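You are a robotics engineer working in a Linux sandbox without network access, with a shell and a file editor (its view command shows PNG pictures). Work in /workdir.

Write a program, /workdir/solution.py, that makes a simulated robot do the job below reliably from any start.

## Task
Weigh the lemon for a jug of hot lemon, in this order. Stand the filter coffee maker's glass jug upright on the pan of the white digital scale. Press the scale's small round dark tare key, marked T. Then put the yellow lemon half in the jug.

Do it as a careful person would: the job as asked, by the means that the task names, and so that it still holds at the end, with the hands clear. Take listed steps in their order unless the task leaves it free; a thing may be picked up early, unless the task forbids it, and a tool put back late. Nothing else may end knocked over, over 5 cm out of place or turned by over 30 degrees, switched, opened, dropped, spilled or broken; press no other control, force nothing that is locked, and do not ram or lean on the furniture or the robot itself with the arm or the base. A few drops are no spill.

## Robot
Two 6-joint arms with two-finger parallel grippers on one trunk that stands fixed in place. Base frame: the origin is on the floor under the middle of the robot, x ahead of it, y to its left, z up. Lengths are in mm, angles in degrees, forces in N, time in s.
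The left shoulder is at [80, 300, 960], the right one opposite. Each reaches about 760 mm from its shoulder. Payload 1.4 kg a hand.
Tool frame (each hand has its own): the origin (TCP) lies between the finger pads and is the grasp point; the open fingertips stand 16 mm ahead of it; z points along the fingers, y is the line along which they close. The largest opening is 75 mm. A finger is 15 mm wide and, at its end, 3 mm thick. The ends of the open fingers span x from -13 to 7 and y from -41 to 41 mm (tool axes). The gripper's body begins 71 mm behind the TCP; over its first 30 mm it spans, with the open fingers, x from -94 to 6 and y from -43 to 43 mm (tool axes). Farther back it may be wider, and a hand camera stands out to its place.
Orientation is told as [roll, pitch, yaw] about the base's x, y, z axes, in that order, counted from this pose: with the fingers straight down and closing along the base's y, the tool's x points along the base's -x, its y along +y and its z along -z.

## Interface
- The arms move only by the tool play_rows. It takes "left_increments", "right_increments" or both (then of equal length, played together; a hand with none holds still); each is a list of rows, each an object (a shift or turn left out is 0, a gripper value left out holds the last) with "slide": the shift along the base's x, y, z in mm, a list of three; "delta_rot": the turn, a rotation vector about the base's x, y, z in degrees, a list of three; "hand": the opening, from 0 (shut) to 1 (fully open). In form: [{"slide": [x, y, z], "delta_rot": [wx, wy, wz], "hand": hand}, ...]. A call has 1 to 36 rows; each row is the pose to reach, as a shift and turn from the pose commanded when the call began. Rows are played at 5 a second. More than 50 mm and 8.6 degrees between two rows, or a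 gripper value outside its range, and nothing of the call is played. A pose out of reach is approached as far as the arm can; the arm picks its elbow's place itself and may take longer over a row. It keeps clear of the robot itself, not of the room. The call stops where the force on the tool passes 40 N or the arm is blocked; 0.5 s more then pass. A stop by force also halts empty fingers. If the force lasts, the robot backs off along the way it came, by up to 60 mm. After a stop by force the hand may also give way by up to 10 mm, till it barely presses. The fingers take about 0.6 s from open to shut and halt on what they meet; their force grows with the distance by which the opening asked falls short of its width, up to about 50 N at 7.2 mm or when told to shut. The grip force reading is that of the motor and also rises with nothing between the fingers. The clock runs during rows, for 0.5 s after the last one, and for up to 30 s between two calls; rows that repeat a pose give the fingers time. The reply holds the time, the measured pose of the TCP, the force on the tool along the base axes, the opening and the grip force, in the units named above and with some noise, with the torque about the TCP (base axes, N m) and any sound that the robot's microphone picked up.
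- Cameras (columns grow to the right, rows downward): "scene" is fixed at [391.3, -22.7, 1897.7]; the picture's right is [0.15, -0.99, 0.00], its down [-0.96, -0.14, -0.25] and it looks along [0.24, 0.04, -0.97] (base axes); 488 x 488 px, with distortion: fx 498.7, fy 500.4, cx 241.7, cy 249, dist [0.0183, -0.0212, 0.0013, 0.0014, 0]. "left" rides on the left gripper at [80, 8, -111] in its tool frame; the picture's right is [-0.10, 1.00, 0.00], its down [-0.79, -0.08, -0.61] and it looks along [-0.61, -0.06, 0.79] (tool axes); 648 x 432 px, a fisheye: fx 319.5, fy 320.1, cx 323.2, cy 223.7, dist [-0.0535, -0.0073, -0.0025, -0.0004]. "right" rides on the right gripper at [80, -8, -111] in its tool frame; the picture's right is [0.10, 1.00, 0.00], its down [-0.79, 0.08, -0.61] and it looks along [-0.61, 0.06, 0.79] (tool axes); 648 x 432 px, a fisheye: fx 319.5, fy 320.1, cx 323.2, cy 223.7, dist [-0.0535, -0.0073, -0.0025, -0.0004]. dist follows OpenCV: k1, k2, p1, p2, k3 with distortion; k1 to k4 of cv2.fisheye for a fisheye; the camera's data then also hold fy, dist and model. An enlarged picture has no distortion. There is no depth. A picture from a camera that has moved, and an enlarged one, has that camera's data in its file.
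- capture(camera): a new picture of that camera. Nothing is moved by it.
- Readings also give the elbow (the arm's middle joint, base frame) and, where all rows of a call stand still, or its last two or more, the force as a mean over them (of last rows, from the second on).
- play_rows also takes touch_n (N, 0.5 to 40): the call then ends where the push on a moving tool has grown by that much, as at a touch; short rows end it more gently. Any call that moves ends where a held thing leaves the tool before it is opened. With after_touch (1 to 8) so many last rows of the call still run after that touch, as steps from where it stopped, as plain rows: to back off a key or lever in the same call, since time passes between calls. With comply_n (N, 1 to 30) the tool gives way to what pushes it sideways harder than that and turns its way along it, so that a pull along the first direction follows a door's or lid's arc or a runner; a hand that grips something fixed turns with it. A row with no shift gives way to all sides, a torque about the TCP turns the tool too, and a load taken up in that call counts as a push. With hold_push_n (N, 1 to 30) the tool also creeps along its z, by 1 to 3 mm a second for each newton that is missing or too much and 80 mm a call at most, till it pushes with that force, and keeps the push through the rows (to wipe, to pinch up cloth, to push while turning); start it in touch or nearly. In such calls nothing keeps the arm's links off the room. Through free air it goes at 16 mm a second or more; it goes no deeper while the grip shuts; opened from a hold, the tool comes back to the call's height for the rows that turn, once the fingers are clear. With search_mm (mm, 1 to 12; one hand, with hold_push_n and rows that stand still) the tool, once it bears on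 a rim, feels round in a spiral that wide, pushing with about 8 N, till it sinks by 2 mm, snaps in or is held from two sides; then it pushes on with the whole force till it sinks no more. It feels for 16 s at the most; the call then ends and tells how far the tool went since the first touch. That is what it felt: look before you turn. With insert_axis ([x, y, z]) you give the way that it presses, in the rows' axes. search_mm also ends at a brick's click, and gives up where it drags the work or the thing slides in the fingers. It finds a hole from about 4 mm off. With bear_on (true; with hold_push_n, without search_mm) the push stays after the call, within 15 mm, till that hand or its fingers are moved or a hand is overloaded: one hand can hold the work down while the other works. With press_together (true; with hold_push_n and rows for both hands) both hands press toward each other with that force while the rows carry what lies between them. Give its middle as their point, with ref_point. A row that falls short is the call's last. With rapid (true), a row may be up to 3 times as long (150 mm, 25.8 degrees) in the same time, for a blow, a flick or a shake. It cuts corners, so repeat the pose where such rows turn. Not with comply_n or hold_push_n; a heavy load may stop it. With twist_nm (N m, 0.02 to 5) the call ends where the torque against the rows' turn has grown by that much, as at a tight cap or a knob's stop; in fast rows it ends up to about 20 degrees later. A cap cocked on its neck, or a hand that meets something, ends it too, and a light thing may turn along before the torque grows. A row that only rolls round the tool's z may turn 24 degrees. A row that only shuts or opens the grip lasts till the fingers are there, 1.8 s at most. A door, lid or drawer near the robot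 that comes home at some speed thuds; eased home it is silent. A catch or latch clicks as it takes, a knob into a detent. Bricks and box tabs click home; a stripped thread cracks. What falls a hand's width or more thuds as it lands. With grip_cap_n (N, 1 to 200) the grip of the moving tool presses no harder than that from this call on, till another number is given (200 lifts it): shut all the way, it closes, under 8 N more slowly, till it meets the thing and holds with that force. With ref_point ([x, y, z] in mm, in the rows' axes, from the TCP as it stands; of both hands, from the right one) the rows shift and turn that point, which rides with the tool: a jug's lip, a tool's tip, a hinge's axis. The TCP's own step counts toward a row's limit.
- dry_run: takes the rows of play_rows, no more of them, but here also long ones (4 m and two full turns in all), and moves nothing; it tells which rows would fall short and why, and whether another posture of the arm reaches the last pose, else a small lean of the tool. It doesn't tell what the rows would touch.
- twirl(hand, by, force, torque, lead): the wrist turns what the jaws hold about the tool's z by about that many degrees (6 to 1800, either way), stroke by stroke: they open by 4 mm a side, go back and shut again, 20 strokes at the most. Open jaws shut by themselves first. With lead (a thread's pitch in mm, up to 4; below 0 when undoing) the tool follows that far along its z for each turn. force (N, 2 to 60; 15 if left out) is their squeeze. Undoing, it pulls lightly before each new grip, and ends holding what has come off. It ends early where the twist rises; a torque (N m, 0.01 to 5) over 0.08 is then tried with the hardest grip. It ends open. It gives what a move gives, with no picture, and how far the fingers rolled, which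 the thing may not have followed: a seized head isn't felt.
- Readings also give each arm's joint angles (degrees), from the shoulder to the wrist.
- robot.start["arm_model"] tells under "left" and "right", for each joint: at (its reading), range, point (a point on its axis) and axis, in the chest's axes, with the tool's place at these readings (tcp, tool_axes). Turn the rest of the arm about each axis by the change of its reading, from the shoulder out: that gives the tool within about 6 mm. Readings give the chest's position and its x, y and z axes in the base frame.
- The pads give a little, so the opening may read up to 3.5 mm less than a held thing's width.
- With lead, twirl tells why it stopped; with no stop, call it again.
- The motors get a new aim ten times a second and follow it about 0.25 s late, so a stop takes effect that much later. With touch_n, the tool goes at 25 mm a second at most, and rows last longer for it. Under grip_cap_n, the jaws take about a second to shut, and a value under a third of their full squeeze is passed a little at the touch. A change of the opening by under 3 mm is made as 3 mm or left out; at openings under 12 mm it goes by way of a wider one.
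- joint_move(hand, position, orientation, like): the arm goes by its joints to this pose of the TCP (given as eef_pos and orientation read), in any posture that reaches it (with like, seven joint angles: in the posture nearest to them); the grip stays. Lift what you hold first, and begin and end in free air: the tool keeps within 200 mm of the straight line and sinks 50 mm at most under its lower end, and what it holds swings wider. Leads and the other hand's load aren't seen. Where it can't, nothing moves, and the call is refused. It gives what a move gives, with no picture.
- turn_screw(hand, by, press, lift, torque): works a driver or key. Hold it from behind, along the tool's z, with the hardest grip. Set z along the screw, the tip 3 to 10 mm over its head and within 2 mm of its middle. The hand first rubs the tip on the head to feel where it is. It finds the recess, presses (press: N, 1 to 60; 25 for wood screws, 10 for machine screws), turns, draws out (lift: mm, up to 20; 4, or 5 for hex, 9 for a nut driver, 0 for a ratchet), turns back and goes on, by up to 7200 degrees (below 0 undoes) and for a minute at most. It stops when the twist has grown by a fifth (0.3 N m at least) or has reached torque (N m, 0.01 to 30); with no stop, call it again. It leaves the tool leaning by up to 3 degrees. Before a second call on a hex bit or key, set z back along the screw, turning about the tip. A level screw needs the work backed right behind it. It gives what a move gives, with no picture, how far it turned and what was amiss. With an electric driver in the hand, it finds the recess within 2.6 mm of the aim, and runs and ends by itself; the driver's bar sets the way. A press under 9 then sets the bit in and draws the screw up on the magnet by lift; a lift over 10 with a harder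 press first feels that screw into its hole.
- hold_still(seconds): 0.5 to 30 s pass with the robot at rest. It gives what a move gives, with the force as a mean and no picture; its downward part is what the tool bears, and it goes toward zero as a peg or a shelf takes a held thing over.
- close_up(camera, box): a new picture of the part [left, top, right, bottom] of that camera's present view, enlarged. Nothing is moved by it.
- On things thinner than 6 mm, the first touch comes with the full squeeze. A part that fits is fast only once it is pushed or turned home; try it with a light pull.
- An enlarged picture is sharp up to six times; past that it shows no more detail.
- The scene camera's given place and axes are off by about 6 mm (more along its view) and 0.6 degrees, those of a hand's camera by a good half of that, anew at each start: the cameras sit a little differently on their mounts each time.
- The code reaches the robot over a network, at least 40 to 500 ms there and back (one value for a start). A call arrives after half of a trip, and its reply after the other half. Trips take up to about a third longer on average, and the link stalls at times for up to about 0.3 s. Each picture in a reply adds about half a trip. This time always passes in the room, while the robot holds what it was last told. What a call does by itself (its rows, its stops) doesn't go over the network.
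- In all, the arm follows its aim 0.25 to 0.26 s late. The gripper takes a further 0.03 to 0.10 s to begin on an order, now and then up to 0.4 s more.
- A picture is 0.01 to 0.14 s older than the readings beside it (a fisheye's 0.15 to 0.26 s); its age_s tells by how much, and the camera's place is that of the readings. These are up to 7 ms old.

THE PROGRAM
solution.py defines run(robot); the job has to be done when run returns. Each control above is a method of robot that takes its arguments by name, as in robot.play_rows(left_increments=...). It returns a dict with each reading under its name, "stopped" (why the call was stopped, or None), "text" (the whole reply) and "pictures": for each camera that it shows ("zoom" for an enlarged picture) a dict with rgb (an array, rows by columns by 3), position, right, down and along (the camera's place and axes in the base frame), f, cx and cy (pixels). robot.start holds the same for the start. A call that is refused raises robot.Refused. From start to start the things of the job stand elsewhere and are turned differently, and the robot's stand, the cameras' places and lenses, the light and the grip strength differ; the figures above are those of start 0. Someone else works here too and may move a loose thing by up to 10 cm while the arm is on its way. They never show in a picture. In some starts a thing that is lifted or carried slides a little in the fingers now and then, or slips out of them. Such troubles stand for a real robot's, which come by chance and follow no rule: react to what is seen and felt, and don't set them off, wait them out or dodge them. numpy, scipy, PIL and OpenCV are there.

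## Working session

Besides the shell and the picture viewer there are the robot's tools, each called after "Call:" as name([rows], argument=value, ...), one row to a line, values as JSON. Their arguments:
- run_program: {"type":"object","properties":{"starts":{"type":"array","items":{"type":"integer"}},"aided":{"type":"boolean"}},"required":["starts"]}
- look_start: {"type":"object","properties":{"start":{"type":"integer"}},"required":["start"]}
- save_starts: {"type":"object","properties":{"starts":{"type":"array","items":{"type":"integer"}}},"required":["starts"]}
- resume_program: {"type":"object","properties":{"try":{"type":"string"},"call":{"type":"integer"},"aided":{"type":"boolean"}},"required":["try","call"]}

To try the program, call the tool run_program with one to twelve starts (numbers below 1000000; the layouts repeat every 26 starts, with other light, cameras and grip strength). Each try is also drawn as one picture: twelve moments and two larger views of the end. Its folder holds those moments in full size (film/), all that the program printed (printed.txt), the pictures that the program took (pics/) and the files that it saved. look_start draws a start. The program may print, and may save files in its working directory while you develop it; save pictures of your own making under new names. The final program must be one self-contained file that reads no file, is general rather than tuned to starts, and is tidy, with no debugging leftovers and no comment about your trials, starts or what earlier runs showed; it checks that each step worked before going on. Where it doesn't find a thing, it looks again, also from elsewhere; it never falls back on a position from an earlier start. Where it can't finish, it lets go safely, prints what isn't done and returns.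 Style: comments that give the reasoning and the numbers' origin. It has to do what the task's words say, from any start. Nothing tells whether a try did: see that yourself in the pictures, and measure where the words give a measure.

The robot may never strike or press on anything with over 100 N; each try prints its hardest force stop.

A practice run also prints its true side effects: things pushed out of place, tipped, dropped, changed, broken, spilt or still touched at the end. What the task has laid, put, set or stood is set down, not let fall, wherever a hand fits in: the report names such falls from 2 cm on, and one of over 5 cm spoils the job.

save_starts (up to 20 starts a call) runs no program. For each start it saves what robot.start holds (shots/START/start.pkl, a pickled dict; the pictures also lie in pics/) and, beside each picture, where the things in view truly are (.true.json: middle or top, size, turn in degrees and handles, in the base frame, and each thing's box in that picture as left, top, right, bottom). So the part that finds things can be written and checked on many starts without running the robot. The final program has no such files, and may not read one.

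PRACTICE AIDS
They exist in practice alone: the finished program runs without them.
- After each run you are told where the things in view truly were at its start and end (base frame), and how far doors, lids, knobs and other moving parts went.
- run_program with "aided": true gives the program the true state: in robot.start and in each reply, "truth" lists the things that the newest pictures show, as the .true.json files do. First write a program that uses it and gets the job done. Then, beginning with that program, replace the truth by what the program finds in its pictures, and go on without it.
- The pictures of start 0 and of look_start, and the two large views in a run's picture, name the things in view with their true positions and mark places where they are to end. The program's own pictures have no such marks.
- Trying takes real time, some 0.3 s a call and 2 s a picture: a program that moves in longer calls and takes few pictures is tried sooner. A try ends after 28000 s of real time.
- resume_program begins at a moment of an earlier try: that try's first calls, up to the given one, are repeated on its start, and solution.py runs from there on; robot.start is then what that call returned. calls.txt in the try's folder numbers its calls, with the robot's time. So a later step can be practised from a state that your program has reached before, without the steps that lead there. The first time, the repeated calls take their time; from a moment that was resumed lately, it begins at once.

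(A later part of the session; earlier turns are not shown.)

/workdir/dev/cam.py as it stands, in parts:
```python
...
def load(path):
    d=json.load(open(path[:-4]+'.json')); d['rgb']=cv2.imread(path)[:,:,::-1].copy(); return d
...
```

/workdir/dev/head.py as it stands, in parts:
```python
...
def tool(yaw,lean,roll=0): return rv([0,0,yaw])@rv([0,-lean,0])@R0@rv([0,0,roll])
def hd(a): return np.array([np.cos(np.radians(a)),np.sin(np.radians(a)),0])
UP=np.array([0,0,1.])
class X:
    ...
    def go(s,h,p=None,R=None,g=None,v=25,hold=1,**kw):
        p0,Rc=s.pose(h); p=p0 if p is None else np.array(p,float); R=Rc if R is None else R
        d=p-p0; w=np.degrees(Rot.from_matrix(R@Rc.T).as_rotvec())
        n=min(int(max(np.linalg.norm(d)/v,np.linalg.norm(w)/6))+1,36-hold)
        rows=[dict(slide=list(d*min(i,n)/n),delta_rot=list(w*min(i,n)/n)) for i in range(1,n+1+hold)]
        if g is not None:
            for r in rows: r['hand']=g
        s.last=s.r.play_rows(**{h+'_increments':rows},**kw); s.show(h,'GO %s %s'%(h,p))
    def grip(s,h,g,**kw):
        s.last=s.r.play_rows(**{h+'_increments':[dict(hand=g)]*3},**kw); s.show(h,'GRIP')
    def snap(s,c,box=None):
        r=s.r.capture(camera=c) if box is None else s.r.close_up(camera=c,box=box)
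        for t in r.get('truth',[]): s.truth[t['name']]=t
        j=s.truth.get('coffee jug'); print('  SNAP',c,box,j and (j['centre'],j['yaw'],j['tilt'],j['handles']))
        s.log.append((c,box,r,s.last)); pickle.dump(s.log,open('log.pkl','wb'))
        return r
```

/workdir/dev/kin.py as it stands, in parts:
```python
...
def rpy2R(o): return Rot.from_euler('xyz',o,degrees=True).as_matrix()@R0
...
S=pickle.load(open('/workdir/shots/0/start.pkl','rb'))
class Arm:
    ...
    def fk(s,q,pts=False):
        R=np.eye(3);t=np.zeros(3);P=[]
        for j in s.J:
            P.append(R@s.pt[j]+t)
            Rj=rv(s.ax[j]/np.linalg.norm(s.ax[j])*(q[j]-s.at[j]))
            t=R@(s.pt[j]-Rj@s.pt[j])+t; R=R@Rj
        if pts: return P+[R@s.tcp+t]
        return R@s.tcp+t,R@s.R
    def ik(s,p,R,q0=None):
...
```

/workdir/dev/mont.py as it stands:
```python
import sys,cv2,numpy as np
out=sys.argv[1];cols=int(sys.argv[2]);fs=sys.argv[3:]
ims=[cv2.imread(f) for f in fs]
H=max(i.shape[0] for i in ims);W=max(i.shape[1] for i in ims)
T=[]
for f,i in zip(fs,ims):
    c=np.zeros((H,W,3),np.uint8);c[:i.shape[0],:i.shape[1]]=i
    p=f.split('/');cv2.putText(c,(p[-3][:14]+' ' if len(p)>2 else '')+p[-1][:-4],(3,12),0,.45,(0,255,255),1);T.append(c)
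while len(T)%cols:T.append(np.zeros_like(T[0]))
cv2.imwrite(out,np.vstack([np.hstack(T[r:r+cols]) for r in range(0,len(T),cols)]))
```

View /workdir/dev/a.png

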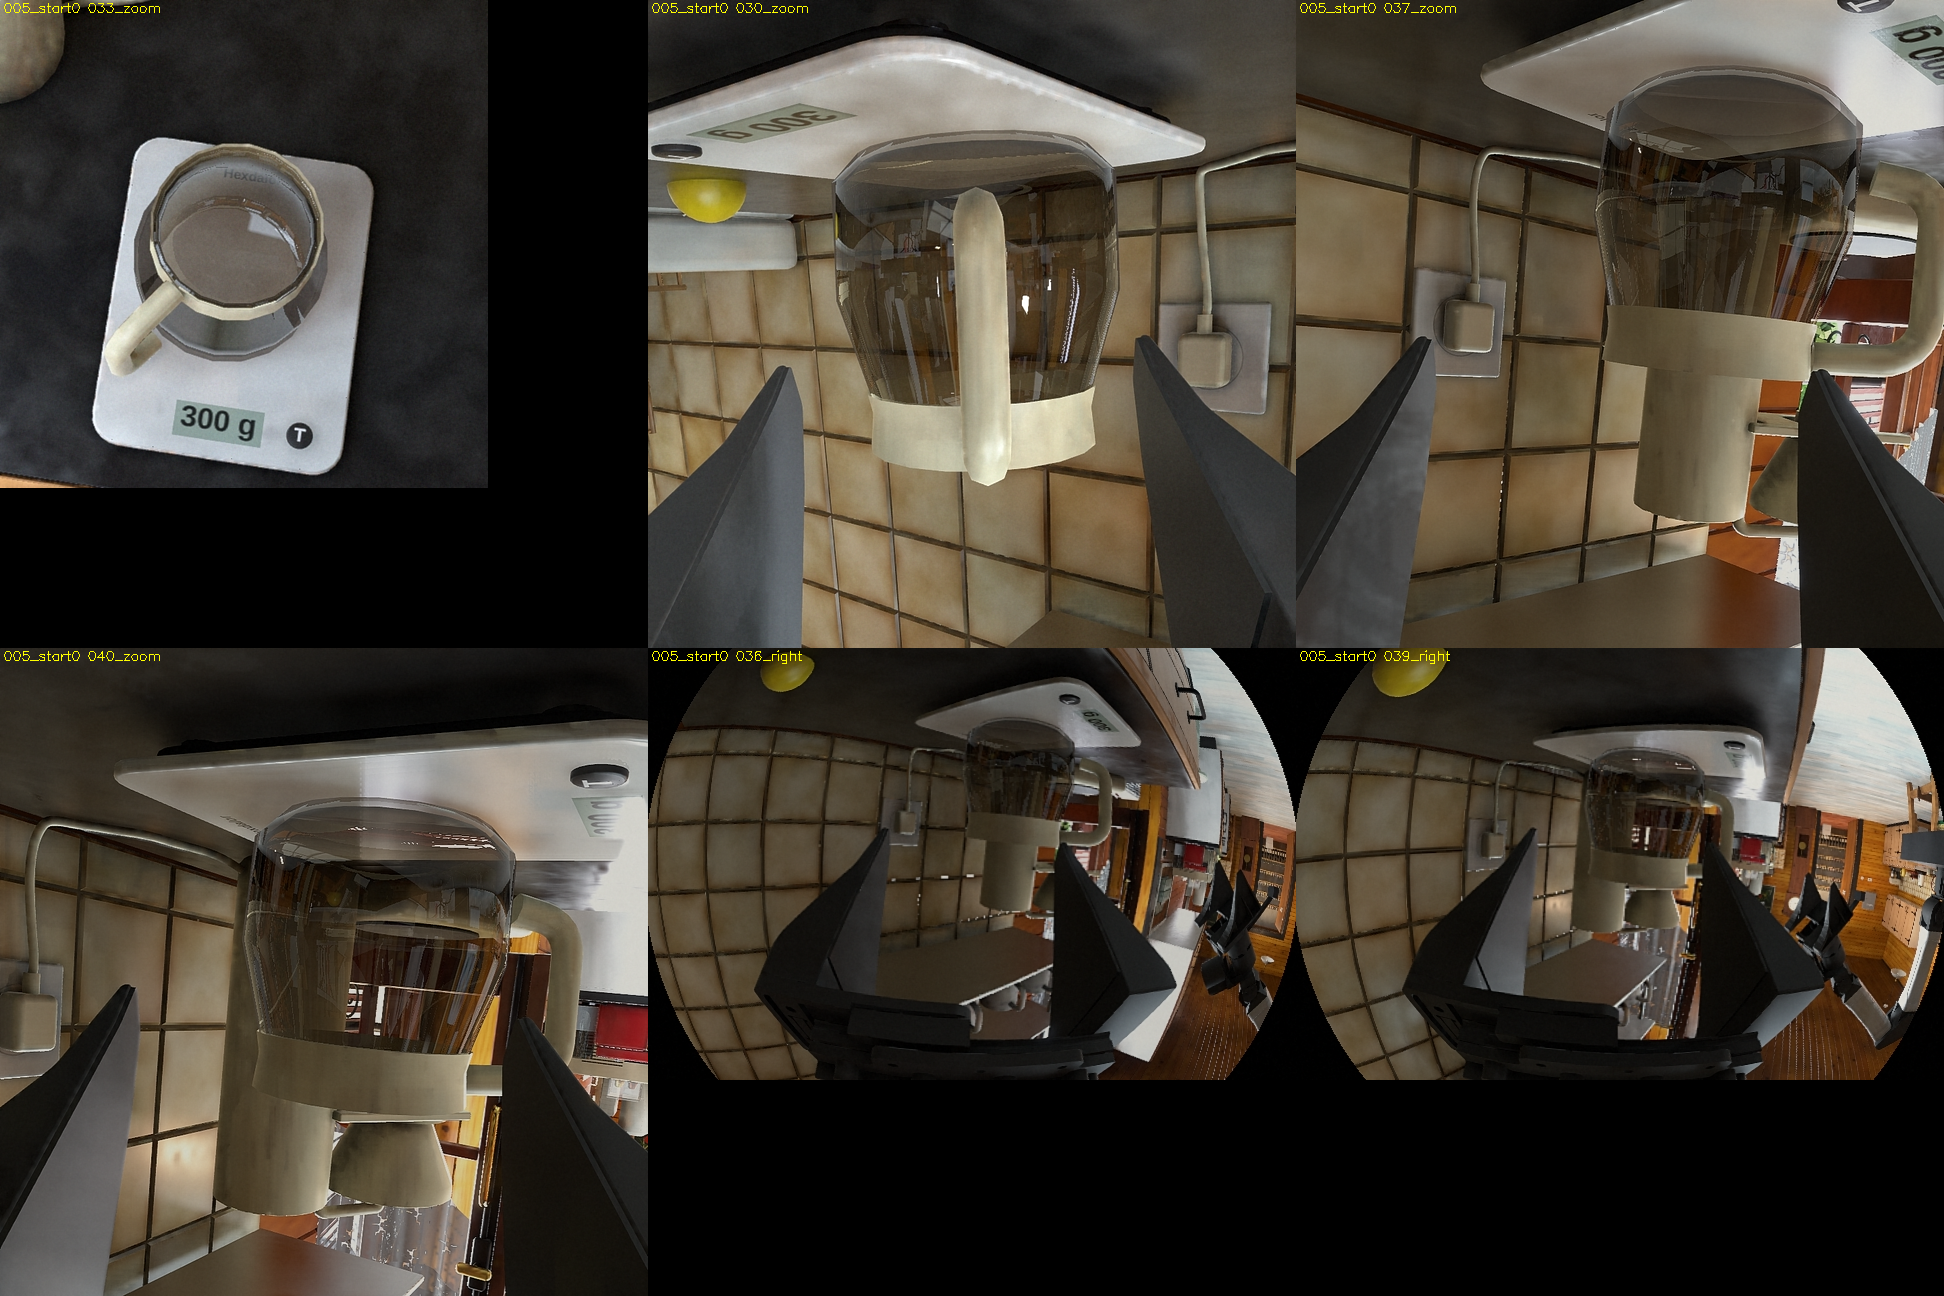

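```bash
cd /workdir; cat dev/head.py > solution.py; cat >> solution.py <<'E'
def run(robot):
    x=X(robot); H='right'
    x.last=robot.hold_still(seconds=.5)
    key=np.array([574,-103,811.]); yaw=25; R=tool(yaw,35)
    tip=R@np.array([2,0,16.])
    x.go(H,[520,-250,920],tool(25,40),g=0); x.snap(H)
    x.go(H,key-tip+60*UP,R); x.snap(H)
    x.go(H,key-tip+20*UP,R);x.go(H,key-tip+20*UP,R); x.snap(H); x.snap(H,[220,100,420,300])
    x.go(H,key-tip-25*UP,R,v=3,touch_n=10); x.snap(H,[220,100,420,300])
    x.go(H,key-tip+60*UP,R); x.snap(H); x.snap('scene',[200,170,350,320])
    lem=np.array([717,-300,790.]); R=tool(0,45); tip=R@np.array([2,0,16.])
    x.go(H,lem-tip+100*UP-40*hd(0),R,g=1); x.snap(H)
    x.go(H,lem-tip+40*UP,R); x.go(H,lem-tip+40*UP,R); x.snap(H)
    x.go(H,lem-tip-20*UP,R,v=3,touch_n=5); x.snap(H)
    x.grip(H,0,grip_cap_n=10); x.snap(H)
    x.go(H,lem-tip+50*UP,R,v=10); x.snap(H)
    x.go(H,[640,-250,1000],tool(10,50)); x.snap(H)
    m=np.array([675.6,-38.7,936]); R=tool(23,53); tip=R@np.array([2,0,16.])
    x.go(H,m-tip+40*UP,R); x.go(H,m-tip+40*UP,R); x.snap(H); x.snap('scene',[200,170,350,320])
    x.go(H,m-tip-20*UP,R,v=3,touch_n=4); x.snap(H); x.snap('scene',[200,170,350,320])
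    x.grip(H,.85); x.snap(H)
    x.go(H,m-tip+70*UP-30*hd(23),R,v=10); x.snap(H)
    x.go(H,[450,-280,980],tool(10,40)); x.snap('scene',[200,170,350,320])
E
```

```text
(no output)
```

Call:
resume_program(try="005_start0", call=34, aided=true)

```text
start 0: the program ran to its end; ended at 97 s after 40 calls; force stops 0; side effects: none; picture: runs/006_start0/film.png
truly, at the start (base frame, mm): coffee jug middle [740.0, 251.0, 892.0], turned -168.0 degrees; kitchen scale pan top [678.0, -48.0, 808.0], turned -90.0 degrees; kitchen scale tare button middle [574.0, -103.0, 809.0], slid to -0.0 (shut 0.0, open 2.0); lemon half middle [717.0, -300.0, 803.0], turned 47.0 degrees; corner cupboard second drawer middle [643.0, -250.0, 678.0], slid to 0.0 (shut 0.0, open 266.0); coffee maker switch middle [714.0, 336.0, 814.0], turned to 0.0 degrees (shut 0.0, open 50.0); corner cupboard first drawer middle [643.0, 150.0, 678.0], slid to 0.0 (shut 0.0, open 266.0); kitchen scale middle [660.0, -48.0, 799.0], turned -90.0 degrees; coffee filter cone middle [764.0, 256.0, 1023.0], turned -148.0 degrees; filter coffee maker middle [789.0, 216.0, 944.0], turned -148.0 degrees
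truly, at the end (base frame, mm): coffee jug middle [656.0, -24.0, 872.0], turned 143.0 degrees; kitchen scale pan top [678.0, -48.0, 808.0], turned -90.0 degrees; kitchen scale tare button middle [574.0, -103.0, 809.0], slid to -0.0 (shut 0.0, open 2.0); lemon half middle [717.0, -300.0, 803.0], turned 47.0 degrees; coffee maker switch middle [714.0, 336.0, 814.0], turned to 0.0 degrees (shut 0.0, open 50.0); coffee filter cone middle [764.0, 256.0, 1023.0], turned -148.0 degrees; corner cupboard first drawer middle [643.0, 150.0, 678.0], slid to 0.0 (shut 0.0, open 266.0); kitchen scale middle [660.0, -48.0, 799.0], turned -90.0 degrees; corner cupboard second drawer middle [643.0, -250.0, 678.0], slid to 0.0 (shut 0.0, open 266.0); filter coffee maker middle [789.0, 216.0, 944.0], turned -148.0 degrees
truly, parts that move: kitchen scale tare button slides from 0 (shut) to 2 (open) mm: -0 at the start, -0 to 2 on the way, -0 at the end; corner cupboard second drawer slides from 0 (shut) to 266 (open) mm: 0 at the start, 0 to 0 on the way, 0 at the end; coffee maker switch turns from 0 (shut) to 50 (open) degrees: 0 at the start, 0 to 0 on the way, 0 at the end; corner cupboard first drawer slides from 0 (shut) to 266 (open) mm: 0 at the start, 0 to 0 on the way, 0 at the end
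[656.0, -24.0, 872.0], 143.0, 0, [[593.0, 23.0, 883.0]])
GRIP 75.7 p [709.2, -298.7, 841.2] o [0.2, -45.2, -0.2] F [-1.1, -0.2, 0.0] [-1.88, 0.15, -0.37] T [0.01, -0.03, -0.04] g 0.0 0.1 STOP None
  SNAP right None ([656.0, -24.0, 872.0], 143.0, 0, [[593.0, 23.0, 883.0]])
GO right [ 707.1 -300.   852.7] 77.6 p [705.3, -299.4, 840.1] o [0.2, -44.1, -0.2] F [4.7, 0.5, -2.3] None T [0.0, -0.08, -0.02] g 0.0 0.0 STOP None
  SNAP right None ([656.0, -24.0, 872.0], 143.0, 0, [[593.0, 23.0, 883.0]])
GO right [ 640. -250. 1000.] 80.7 p [642.6, -256.0, 1004.9] o [0.2, -49.9, 9.1] F [0.4, -0.3, -2.2] None T [-0.01, -0.04, -0.04] g 0.0 0.1 STOP None
  SNAP right None ([656.0, -24.0, 872.0], 143.0, 0, [[593.0, 23.0, 883.0]])
GO right [664.9 -43.2 987.2] 84.0 p [664.9, -40.1, 1005.2] o [-0.7, -55.0, 24.5] F [1.0, 0.1, 1.4] None T [0.02, -0.03, 0.06] g 0.0 0.1 STOP None
GO right [664.9 -43.2 987.2] 85.2 p [663.7, -42.0, 978.8] o [0.1, -52.0, 23.1] F [1.6, -0.4, 1.1] None T [0.0, -0.02, 0.04] g 0.0 0.1 STOP None
  SNAP right None ([656.0, -24.0, 872.0], 143.0, 0, [[593.0, 23.0, 883.0]])
  SNAP scene [200, 170, 350, 320] ([656.0, -24.0, 872.0], 143.0, 0, [[593.0, 23.0, 883.0]])
GO right [664.9 -43.2 927.2] 87.4 p [664.0, -42.2, 978.8] o [0.1, -52.0, 23.1] F [2.1, 1.2, 0.9] None T [-0.03, 0.04, 0.01] g 0.0 0.1 STOP stopped in row 2 (right hand): the force on the tool changed by as much as was asked; the commanded pose now lies on the row's line, as far along as the tool got
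     # stopped in row 2 (right hand): the force on the tool changed by as much as was asked; the commanded pose now lies on the row's line, as far along as the tool got
  SNAP right None ([656.0, -24.0, 872.0], 143.0, 0, [[593.0, 23.0, 883.0]])
  SNAP scene [200, 170, 350, 320] ([656.0, -24.0, 872.0], 143.0, 0, [[593.0, 23.0, 883.0]])
GRIP 90.2 p [663.7, -42.1, 973.9] o [0.1, -51.6, 22.9] F [2.5, 1.2, 0.3] [2.07, 0.79, -0.14] T [-0.02, -0.02, 0.03] g 63.4 0.1 STOP None
  SNAP right None ([656.0, -24.0, 872.0], 143.0, 0, [[593.0, 23.0, 883.0]])
GO right [ 637.3  -54.9 1017.2] 92.9 p [640.2, -52.9, 1014.5] o [0.1, -52.8, 22.9] F [14.1, 6.1, 2.9] None T [-0.01, -0.02, 0.01] g 63.4 0.1 STOP None
  SNAP right None ([656.0, -24.0, 872.0], 143.0, 0, [[593.0, 23.0, 883.0]])
GO right [ 450. -280.  980.] 96.8 p [451.4, -280.5, 987.2] o [-0.5, -41.0, 10.0] F [3.8, 1.6, 2.0] None T [-0.03, -0.07, -0.09] g 63.4 0.0 STOP None
  SNAP scene [200, 170, 350, 320] ([656.0, -24.0, 872.0], 143.0, 0, [[593.0, 23.0, 883.0]])
```

```bash
cd /workdir; grep -v -E "SNAP|#" runs/006_start0/printed.txt | head -11 | cut -c1-190; ls runs/006_start0/pics/*.png | xargs -n1 basename | tr '\n' ' '; P=runs/006_start0/pics; ls runs/006_start0
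```

```text
GO right [ 520. -250.  920.] 47.2 p [522.9, -253.1, 913.9] o [0.7, -40.3, 25.2] F [2.0, -0.9, -0.1] None T [0.07, -0.09, 0.03] g 0.0 39.1 STOP None
GO right [ 567.2 -106.2  885.3] 50.1 p [565.0, -105.6, 892.2] o [0.0, -35.5, 25.4] F [-5.6, -2.8, -1.4] None T [0.06, 0.01, 0.07] g 0.0 38.1 STOP None
GO right [ 567.2 -106.2  845.3] 52.0 p [568.8, -104.9, 848.7] o [-0.2, -34.9, 24.7] F [-2.8, -0.8, 1.8] None T [-0.05, 0.09, 0.04] g 0.0 38.4 STOP None
GO right [ 567.2 -106.2  845.3] 53.2 p [566.9, -106.0, 844.6] o [-0.1, -34.8, 24.7] F [-0.9, 0.2, 1.9] None T [0.0, 0.09, 0.04] g 0.0 38.7 STOP None
GO right [ 567.2 -106.2  800.3] 58.2 p [575.4, -103.0, 821.2] o [-0.3, -37.2, 24.9] F [-1.8, 0.0, 6.5] None T [-0.09, 0.07, -0.05] g 0.0 37.9 STOP None
GO right [ 567.2 -106.2  885.3] 60.2 p [555.0, -110.8, 846.4] o [0.3, -31.5, 25.0] F [1.2, 0.6, -2.4] None T [-0.01, -0.08, -0.05] g 0.0 38.9 STOP None
GO right [ 667.1 -300.   902.7] 64.2 p [670.3, -297.5, 920.6] o [-0.1, -46.7, 1.0] F [-7.7, 0.7, 0.0] None T [0.01, -0.05, 0.05] g 74.6 0.1 STOP None
GO right [ 707.1 -300.   842.7] 66.5 p [706.3, -298.6, 840.7] o [0.4, -44.6, -0.2] F [-8.2, 0.3, 0.1] None T [0.0, -0.01, 0.04] g 74.6 0.0 STOP None
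GO right [ 707.1 -300.   842.7] 67.7 p [709.0, -299.3, 841.9] o [0.1, -45.1, -0.2] F [0.9, -0.7, 1.0] None T [0.03, 0.02, 0.0] g 74.6 0.2 STOP None
GO right [ 707.1 -300.   782.7] 69.4 p [708.2, -298.7, 840.1] o [0.2, -44.9, -0.2] F [-1.8, 0.2, -1.0] None T [0.02, 0.02, -0.01] g 74.6 0.1 STOP stopped in row 2 (right hand): the force on 
GRIP 75.7 p [709.2, -298.7, 841.2] o [0.2, -45.2, -0.2] F [-1.1, -0.2, 0.0] [-1.88, 0.15, -0.37] T [0.01, -0.03, -0.04] g 0.0 0.1 STOP None
041_zoom.png 045_right.png 048_right.png 051_right.png 052_zoom.png 055_zoom.png 057_right.png 058_zoom.png 061_right.png 064_right.png 067_right.png 070_right.png 072_right.png 075_right.png 078_right.png 079_zoom.png 082_right.png 083_zoom.png 085_right.png 088_right.png 090_zoom.png calls.txt
film
film.png
log.pkl
pics
printed.txt
solution.py
```

```bash
cd /workdir; P=runs/006_start0/pics; python3 dev/mont.py dev/a.png 3 $P/048_right.png $P/051_right.png $P/057_right.png $P/061_right.png $P/064_right.png $P/078_right.png;  python3 dev/mont.py dev/b.png 2 $P/058_zoom.png $P/079_zoom.png
```

```text
(no output)
```

View /workdir/dev/a.png

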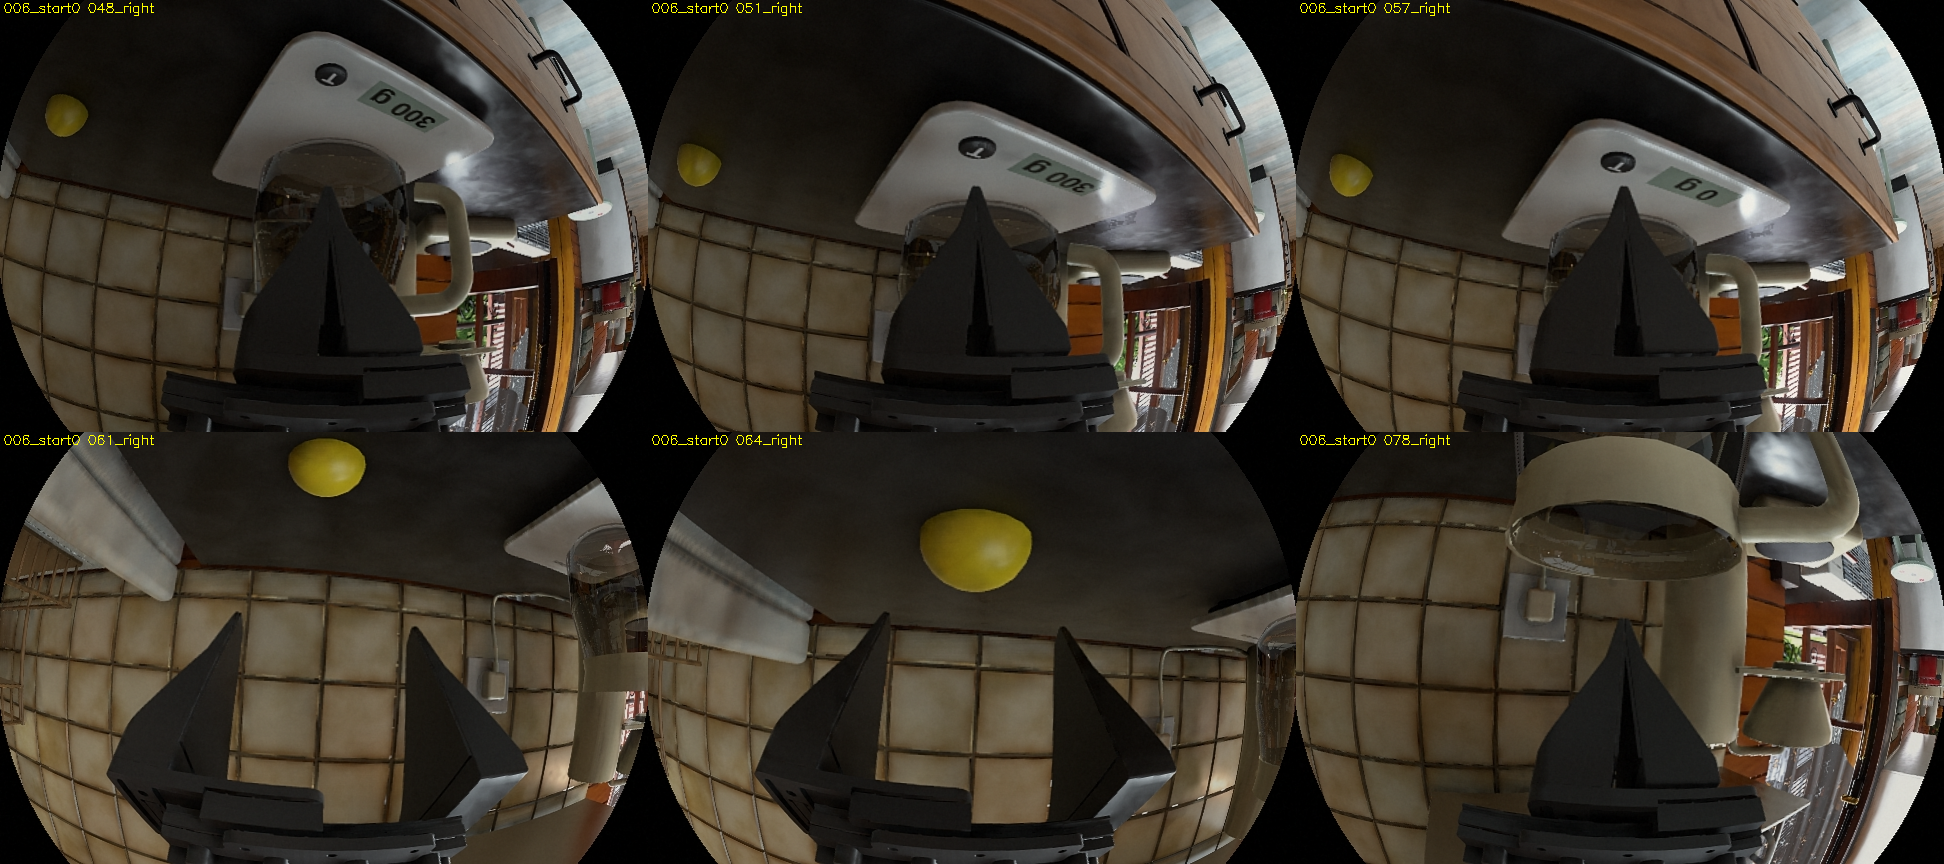

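View /workdir/dev/b.png

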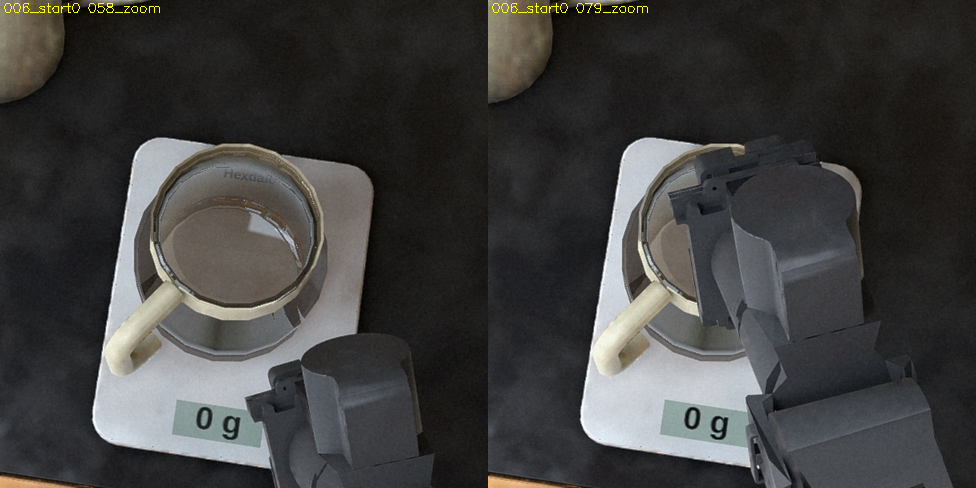

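```bash
cd /workdir; cat dev/head.py > solution.py; cat >> solution.py <<'E'
def run(robot):
    rng=np.random.default_rng(1); log=[]
    for H,sg in (('right',-1),('left',1)):
        p=np.array([520.,sg*300,980]); R=tool(0,50)
        r=robot.joint_move(hand=H,position=list(p),orientation=[0,-50,0]); print(r['text'][-300:])
        log.append((H,p,R,r,'jm'))
        yaw,lean=0,50
        for i in range(36):
            if i%4==0:
                p2=np.array([rng.uniform(520,660) if sg<0 else rng.uniform(480,580),sg*rng.uniform(130,330),rng.uniform(900,1000)]); yaw=-sg*rng.uniform(-5,30); lean=rng.uniform(48,70)
            else:
                p2=p+rng.normal(size=3)*[4,9,14][i%4-1]*[.7,1,1]
            R2=tool(yaw,lean); d=p2-p; w=np.degrees(Rot.from_matrix(R2@R.T).as_rotvec())
            n=int(max(np.linalg.norm(d)/20,np.linalg.norm(w)/5))+1
            rows=[dict(slide=list(d*min(k,n)/n),delta_rot=list(w*min(k,n)/n)) for k in range(1,n+1)]
            r=robot.play_rows(**{H+'_increments':rows}); p,R=p2,R2; log.append((H,p,R,r,'mv'))
            if i%4<2:
                r=robot.hold_still(seconds=1); log.append((H,p,R,r,'hold'))
    pickle.dump(log,open('log.pkl','wb'))
E
```

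```text
(no output)
```

Call:
run_program(starts=[0,1,2], aided=true)

```text
start 0: the program ran to its end; ended at 163 s after 110 calls; force stops 0; side effects: none; picture: runs/007_start0/film.png
truly, at the start (base frame, mm): coffee jug middle [740.0, 251.0, 892.0], turned -168.0 degrees; kitchen scale pan top [678.0, -48.0, 808.0], turned -90.0 degrees; kitchen scale tare button middle [574.0, -103.0, 809.0], slid to -0.0 (shut 0.0, open 2.0); lemon half middle [717.0, -300.0, 803.0], turned 47.0 degrees; corner cupboard second drawer middle [643.0, -250.0, 678.0], slid to 0.0 (shut 0.0, open 266.0); coffee maker switch middle [714.0, 336.0, 814.0], turned to 0.0 degrees (shut 0.0, open 50.0); corner cupboard first drawer middle [643.0, 150.0, 678.0], slid to 0.0 (shut 0.0, open 266.0); kitchen scale middle [660.0, -48.0, 799.0], turned -90.0 degrees; coffee filter cone middle [764.0, 256.0, 1023.0], turned -148.0 degrees; filter coffee maker middle [789.0, 216.0, 944.0], turned -148.0 degrees
truly, at the end (base frame, mm): coffee jug middle [740.0, 251.0, 892.0], turned -168.0 degrees; kitchen scale pan top [678.0, -48.0, 808.0], turned -90.0 degrees; kitchen scale tare button middle [574.0, -103.0, 809.0], slid to -0.0 (shut 0.0, open 2.0); lemon half middle [717.0, -300.0, 803.0], turned 47.0 degrees; kitchen scale middle [660.0, -48.0, 799.0], turned -90.0 degrees; corner cupboard first drawer middle [643.0, 150.0, 678.0], slid to 0.0 (shut 0.0, open 266.0); filter coffee maker middle [789.0, 216.0, 944.0], turned -148.0 degrees; coffee filter cone middle [764.0, 256.0, 1023.0], turned -148.0 degrees; coffee maker switch middle [714.0, 336.0, 814.0], turned to 0.0 degrees (shut 0.0, open 50.0); corner cupboard second drawer middle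 [643.0, -250.0, 678.0], slid to 0.0 (shut 0.0, open 266.0); filter coffee maker cord middle [907.0, 16.0, 817.0]; mug middle [783.0, 132.0, 1228.0], turned -170.0 degrees; mug middle [783.0, 17.0, 1228.0], turned -170.0 degrees; mug middle [783.0, -93.0, 1228.0], turned -170.0 degrees; filter coffee maker plug middle [948.0, -20.0, 930.0], turned -90.0 degrees; mug middle [783.0, 247.0, 1228.0], turned -170.0 degrees
truly, parts that move: kitchen scale tare button slides from 0 (shut) to 2 (open) mm: -0 at the start, -0 to -0 on the way, -0 at the end; corner cupboard second drawer slides from 0 (shut) to 266 (open) mm: 0 at the start, 0 to 0 on the way, 0 at the end; coffee maker switch turns from 0 (shut) to 50 (open) degrees: 0 at the start, 0 to 0 on the way, 0 at the end; corner cupboard first drawer slides from 0 (shut) to 266 (open) mm: 0 at the start, 0 to 0 on the way, 0 at the end
 [4.9, 1.1, 0.9]
right_wrist_torque: [-0.1, -0.01, -0.03]
right_grip_width: 74.9
right_grip_force: 0.1
right_joint angles: [0.1, 8.5, 0.0, 107.2, 13.8, 90.0, -0.1]
right_elbow: [119.0, -299.9, 1221.0]
chest position: [-0.0, -0.0, 960.1]
chest axes: [[1.0, 0.0, 0.0], [0.0, 1.0, 0.0], [0.0, 0.0, 1.0]]
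 [3.1, -1.4, -0.9]
right_wrist_torque: [-0.01, -0.04, 0.06]
right_grip_width: 74.9
right_grip_force: 0.1
right_joint angles: [6.5, 8.7, 0.0, 109.9, 5.1, 95.5, 3.6]
right_elbow: [120.1, -292.9, 1221.1]
chest position: [-0.0, -0.0, 960.1]
chest axes: [[1.0, 0.0, 0.0], [0.0, 1.0, 0.0], [0.0, 0.0, 1.0]]

start 1: the program ran to its end; ended at 167 s after 110 calls; force stops 0; side effects: none; picture: runs/007_start1/film.png
truly, at the start (base frame, mm): coffee jug middle [740.0, 251.0, 892.0], turned -168.0 degrees; kitchen scale pan top [606.0, -100.0, 808.0], turned -90.0 degrees; kitchen scale tare button middle [502.0, -155.0, 809.0], slid to -0.0 (shut 0.0, open 2.0); lemon half middle [563.0, -288.0, 803.0], turned -143.0 degrees; kitchen scale middle [588.0, -100.0, 799.0], turned -90.0 degrees; corner cupboard second drawer middle [643.0, -250.0, 678.0], slid to 0.0 (shut 0.0, open 266.0); coffee maker switch middle [714.0, 336.0, 814.0], turned to 0.0 degrees (shut 0.0, open 50.0); corner cupboard first drawer middle [643.0, 150.0, 678.0], slid to 0.0 (shut 0.0, open 266.0); coffee filter cone middle [764.0, 256.0, 1023.0], turned -148.0 degrees; filter coffee maker middle [789.0, 216.0, 944.0], turned -148.0 degrees
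truly, at the end (base frame, mm): coffee jug middle [740.0, 251.0, 892.0], turned -168.0 degrees; kitchen scale pan top [606.0, -100.0, 808.0], turned -90.0 degrees; kitchen scale tare button middle [502.0, -155.0, 809.0], slid to -0.0 (shut 0.0, open 2.0); lemon half middle [563.0, -288.0, 803.0], turned -143.0 degrees; kitchen scale middle [588.0, -100.0, 799.0], turned -90.0 degrees; filter coffee maker middle [789.0, 216.0, 944.0], turned -148.0 degrees; corner cupboard first drawer middle [643.0, 150.0, 678.0], slid to 0.0 (shut 0.0, open 266.0); coffee filter cone middle [764.0, 256.0, 1023.0], turned -148.0 degrees; coffee maker switch middle [714.0, 336.0, 814.0], turned to 0.0 degrees (shut 0.0, open 50.0); corner cupboard second drawer middle [643.0, -250.0, 678.0], slid to 0.0 (shut 0.0, open 266.0); filter coffee maker cord middle [907.0, 16.0, 817.0]; mug middle [783.0, 132.0, 1228.0], turned -170.0 degrees; mug middle [783.0, 17.0, 1228.0], turned -170.0 degrees; filter coffee maker plug middle [948.0, -20.0, 930.0], turned -90.0 degrees; mug middle [783.0, -93.0, 1228.0], turned -170.0 degrees; mug middle [783.0, 247.0, 1228.0], turned -170.0 degrees
truly, parts that move: kitchen scale tare button slides from 0 (shut) to 2 (open) mm: -0 at the start, -0 to -0 on the way, -0 at the end; corner cupboard second drawer slides from 0 (shut) to 266 (open) mm: 0 at the start, 0 to 0 on the way, 0 at the end; coffee maker switch turns from 0 (shut) to 50 (open) degrees: 0 at the start, 0 to 0 on the way, 0 at the end; corner cupboard first drawer slides from 0 (shut) to 266 (open) mm: 0 at the start, 0 to 0 on the way, 0 at the end
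 [4.8, 1.1, 1.4]
right_wrist_torque: [-0.02, -0.02, -0.07]
right_grip_width: 75.0
right_grip_force: 0.0
right_joint angles: [-0.2, 8.6, 0.0, 107.3, 14.2, 89.9, 0.0]
right_elbow: [120.0, -300.1, 1221.0]
chest position: [-0.0, 0.0, 959.9]
chest axes: [[1.0, 0.0, 0.0], [0.0, 1.0, 0.0], [0.0, 0.0, 1.0]]
: [3.5, -0.2, -1.4]
right_wrist_torque: [-0.01, -0.04, 0.06]
right_grip_width: 75.0
right_grip_force: 0.0
right_joint angles: [6.4, 8.8, 0.0, 109.6, 5.4, 95.3, 3.5]
right_elbow: [120.0, -293.0, 1221.0]
chest position: [-0.0, 0.0, 959.9]
chest axes: [[1.0, 0.0, 0.0], [0.0, 1.0, 0.0], [0.0, 0.0, 1.0]]

start 2: the program ran to its end; ended at 162 s after 110 calls; force stops 0; side effects: none; picture: runs/007_start2/film.png
truly, at the start (base frame, mm): coffee jug middle [740.0, 251.0, 892.0], turned -168.0 degrees; kitchen scale pan top [678.0, -147.0, 808.0], turned -90.0 degrees; kitchen scale tare button middle [574.0, -202.0, 809.0], slid to -0.0 (shut 0.0, open 2.0); lemon half middle [644.0, -383.0, 803.0], turned -22.0 degrees; kitchen scale middle [660.0, -147.0, 799.0], turned -90.0 degrees; corner cupboard second drawer middle [643.0, -250.0, 678.0], slid to 0.0 (shut 0.0, open 266.0); coffee maker switch middle [714.0, 336.0, 814.0], turned to 0.0 degrees (shut 0.0, open 50.0); corner cupboard first drawer middle [643.0, 150.0, 678.0], slid to 0.0 (shut 0.0, open 266.0); coffee filter cone middle [764.0, 256.0, 1023.0], turned -148.0 degrees; filter coffee maker middle [789.0, 216.0, 944.0], turned -148.0 degrees
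truly, at the end (base frame, mm): coffee jug middle [740.0, 251.0, 892.0], turned -168.0 degrees; kitchen scale pan top [678.0, -147.0, 808.0], turned -90.0 degrees; kitchen scale tare button middle [574.0, -202.0, 809.0], slid to -0.0 (shut 0.0, open 2.0); lemon half middle [644.0, -383.0, 803.0], turned -22.0 degrees; kitchen scale middle [660.0, -147.0, 799.0], turned -90.0 degrees; coffee filter cone middle [764.0, 256.0, 1023.0], turned -148.0 degrees; filter coffee maker middle [789.0, 216.0, 944.0], turned -148.0 degrees; corner cupboard first drawer middle [643.0, 150.0, 678.0], slid to 0.0 (shut 0.0, open 266.0); coffee maker switch middle [714.0, 336.0, 814.0], turned to 0.0 degrees (shut 0.0, open 50.0); corner cupboard second drawer middle [643.0, -250.0, 678.0], slid to 0.0 (shut 0.0, open 266.0); mug middle [783.0, 132.0, 1228.0], turned -170.0 degrees; mug middle [783.0, 17.0, 1228.0], turned -170.0 degrees; filter coffee maker cord middle [907.0, 16.0, 817.0]; mug middle [783.0, -93.0, 1228.0], turned -170.0 degrees; mug middle [783.0, 247.0, 1228.0], turned -170.0 degrees; filter coffee maker plug middle [948.0, -20.0, 930.0], turned -90.0 degrees
truly, parts that move: kitchen scale tare button slides from 0 (shut) to 2 (open) mm: -0 at the start, -0 to -0 on the way, -0 at the end; corner cupboard second drawer slides from 0 (shut) to 266 (open) mm: 0 at the start, 0 to 0 on the way, 0 at the end; coffee maker switch turns from 0 (shut) to 50 (open) degrees: 0 at the start, 0 to 0 on the way, 0 at the end; corner cupboard first drawer slides from 0 (shut) to 266 (open) mm: 0 at the start, 0 to 0 on the way, 0 at the end
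[5.6, -0.8, 1.4]
right_wrist_torque: [-0.04, 0.07, -0.01]
right_grip_width: 75.0
right_grip_force: 0.1
right_joint angles: [-0.2, 8.5, 0.0, 107.3, 14.2, 89.7, -0.3]
right_elbow: [119.0, -300.0, 1221.1]
chest position: [-0.1, 0.0, 960.1]
chest axes: [[1.0, 0.0, 0.0], [0.0, 1.0, 0.0], [0.0, 0.0, 1.0]]
ce: [3.8, -0.1, -0.2]
right_wrist_torque: [0.0, -0.07, 0.07]
right_grip_width: 75.0
right_grip_force: 0.1
right_joint angles: [6.7, 8.8, 0.0, 110.2, 4.9, 95.8, 3.9]
right_elbow: [120.2, -292.9, 1221.1]
chest position: [-0.1, 0.0, 960.1]
chest axes: [[1.0, 0.0, 0.0], [0.0, 1.0, 0.0], [0.0, 0.0, 1.0]]
```

```bash
cd /workdir; cat > dev/m3.py <<'E'
import sys; sys.path.insert(0,'dev')
from kin import *
import cv2
np.set_printoptions(precision=2,suppress=True,linewidth=160)
img=np.full((600,1500,3),255,np.uint8)
for s in range(3):
    log=pickle.load(open(f'runs/007_start{s}/log.pkl','rb')); S=pickle.load(open(f'shots/{s}/start.pkl','rb'))
    for hi,H in enumerate(('right','left')):
        A=Arm(S['arm_model'][H]); rows=[];fe=[];creep=[];qp=None;pe=[]
        for h,p,R,r,tag in log:
            if h!=H: continue
            q=np.array(r[H+'_joint angles']); pm=np.array(r[H+'_eef_pos']);Rm=rpy2R(r[H+'_orientation'])
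            a,b=A.fk(q); fe.append(np.r_[a-pm,np.degrees(Rot.from_matrix(b@Rm.T).as_rotvec())])
            qm,_=A.ik(pm,Rm,q); qc,e=A.ik(p,R,q)
            if tag=='hold': creep.append(np.linalg.norm(pm-pp))
            elif qp is not None:
                rows.append(np.r_[(qc-qm)[A.J],(qm-qp)[A.J]]); pe.append(pm-p)
                if 'reach' in r['text']: print('short')
            qp=qm;pp=pm
        rows=np.array(rows); print(s,H,'fk err',np.abs(fe).max(0),'creep',np.max(creep),np.median(creep),'pos err sd',np.std(pe,0),'mean',np.mean(pe,0))
        print('   up  ',np.array([np.median(rows[rows[:,6+j]>.25,j]) for j in range(6)]),' down',np.array([np.median(rows[rows[:,6+j]<-.25,j]) for j in range(6)]))
        for j in range(6):
            cv2.line(img,(j*250+125,0),(j*250+125,600),(200,200,200));cv2.line(img,(0,150+300*hi),(1500,150+300*hi),(200,200,200))
            for r in rows: cv2.circle(img,(int(j*250+125+np.arcsinh(r[6+j]*2)*25),int(150+300*hi-r[j]*90)),2,[(255,0,0),(0,160,0),(0,0,255)][s],-1)
cv2.imwrite('dev/a.png',img)
E
python3 dev/m3.py
```

```text
0 right fk err [0.44 0.59 0.96 0.08 0.13 0.15] creep 0.9539392014169391 0.2914213562372977 pos err sd [1.45 1.29 5.14] mean [-0.4  -0.21  0.4 ]
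   up   [0.2  0.69 0.26 0.6  0.38 0.33]  down [-0.29 -0.67 -0.73 -0.44 -0.53 -0.22]
0 left fk err [0.46 0.68 0.85 0.07 0.14 0.12] creep 1.315294643796613 0.2236067977500171 pos err sd [1.99 0.9  4.61] mean [-0.03 -0.16 -0.32]
   up   [0.13 0.49 0.45 0.26 0.29 0.28]  down [-0.22 -0.71 -0.54 -0.38 -0.22 -0.32]
1 right fk err [0.49 0.59 0.94 0.07 0.13 0.13] creep 1.1747340124471273 0.22360679774999803 pos err sd [1.64 1.23 4.94] mean [-0.48 -0.31  0.68]
   up   [0.19 0.76 0.37 0.42 0.41 0.43]  down [-0.23 -0.73 -0.8  -0.26 -0.37 -0.22]
1 left fk err [0.56 0.7  0.83 0.09 0.15 0.12] creep 1.1832159566199183 0.22360679774997896 pos err sd [1.92 0.96 4.27] mean [-0.18  0.05 -0.34]
   up   [0.15 0.51 0.35 0.53 0.21 0.16]  down [-0.18 -0.57 -0.58 -0.6  -0.22 -0.39]
2 right fk err [0.42 0.58 0.88 0.08 0.13 0.12] creep 1.244989959798832 0.27247448713915823 pos err sd [1.43 1.01 4.89] mean [-0.25 -0.27  0.47]
   up   [0.2  0.59 0.32 0.39 0.3  0.23]  down [-0.21 -0.73 -0.46 -0.41 -0.33 -0.25]
2 left fk err [0.6  0.47 0.63 0.08 0.11 0.15] creep 0.5916079783099376 0.17320508075685326 pos err sd [1.78 0.97 3.82] mean [-0.43  0.16 -0.46]
   up   [0.16 0.48 0.27 0.47 0.19 0.25]  down [-0.19 -0.49 -0.51 -0.43 -0.4  -0.43]
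```

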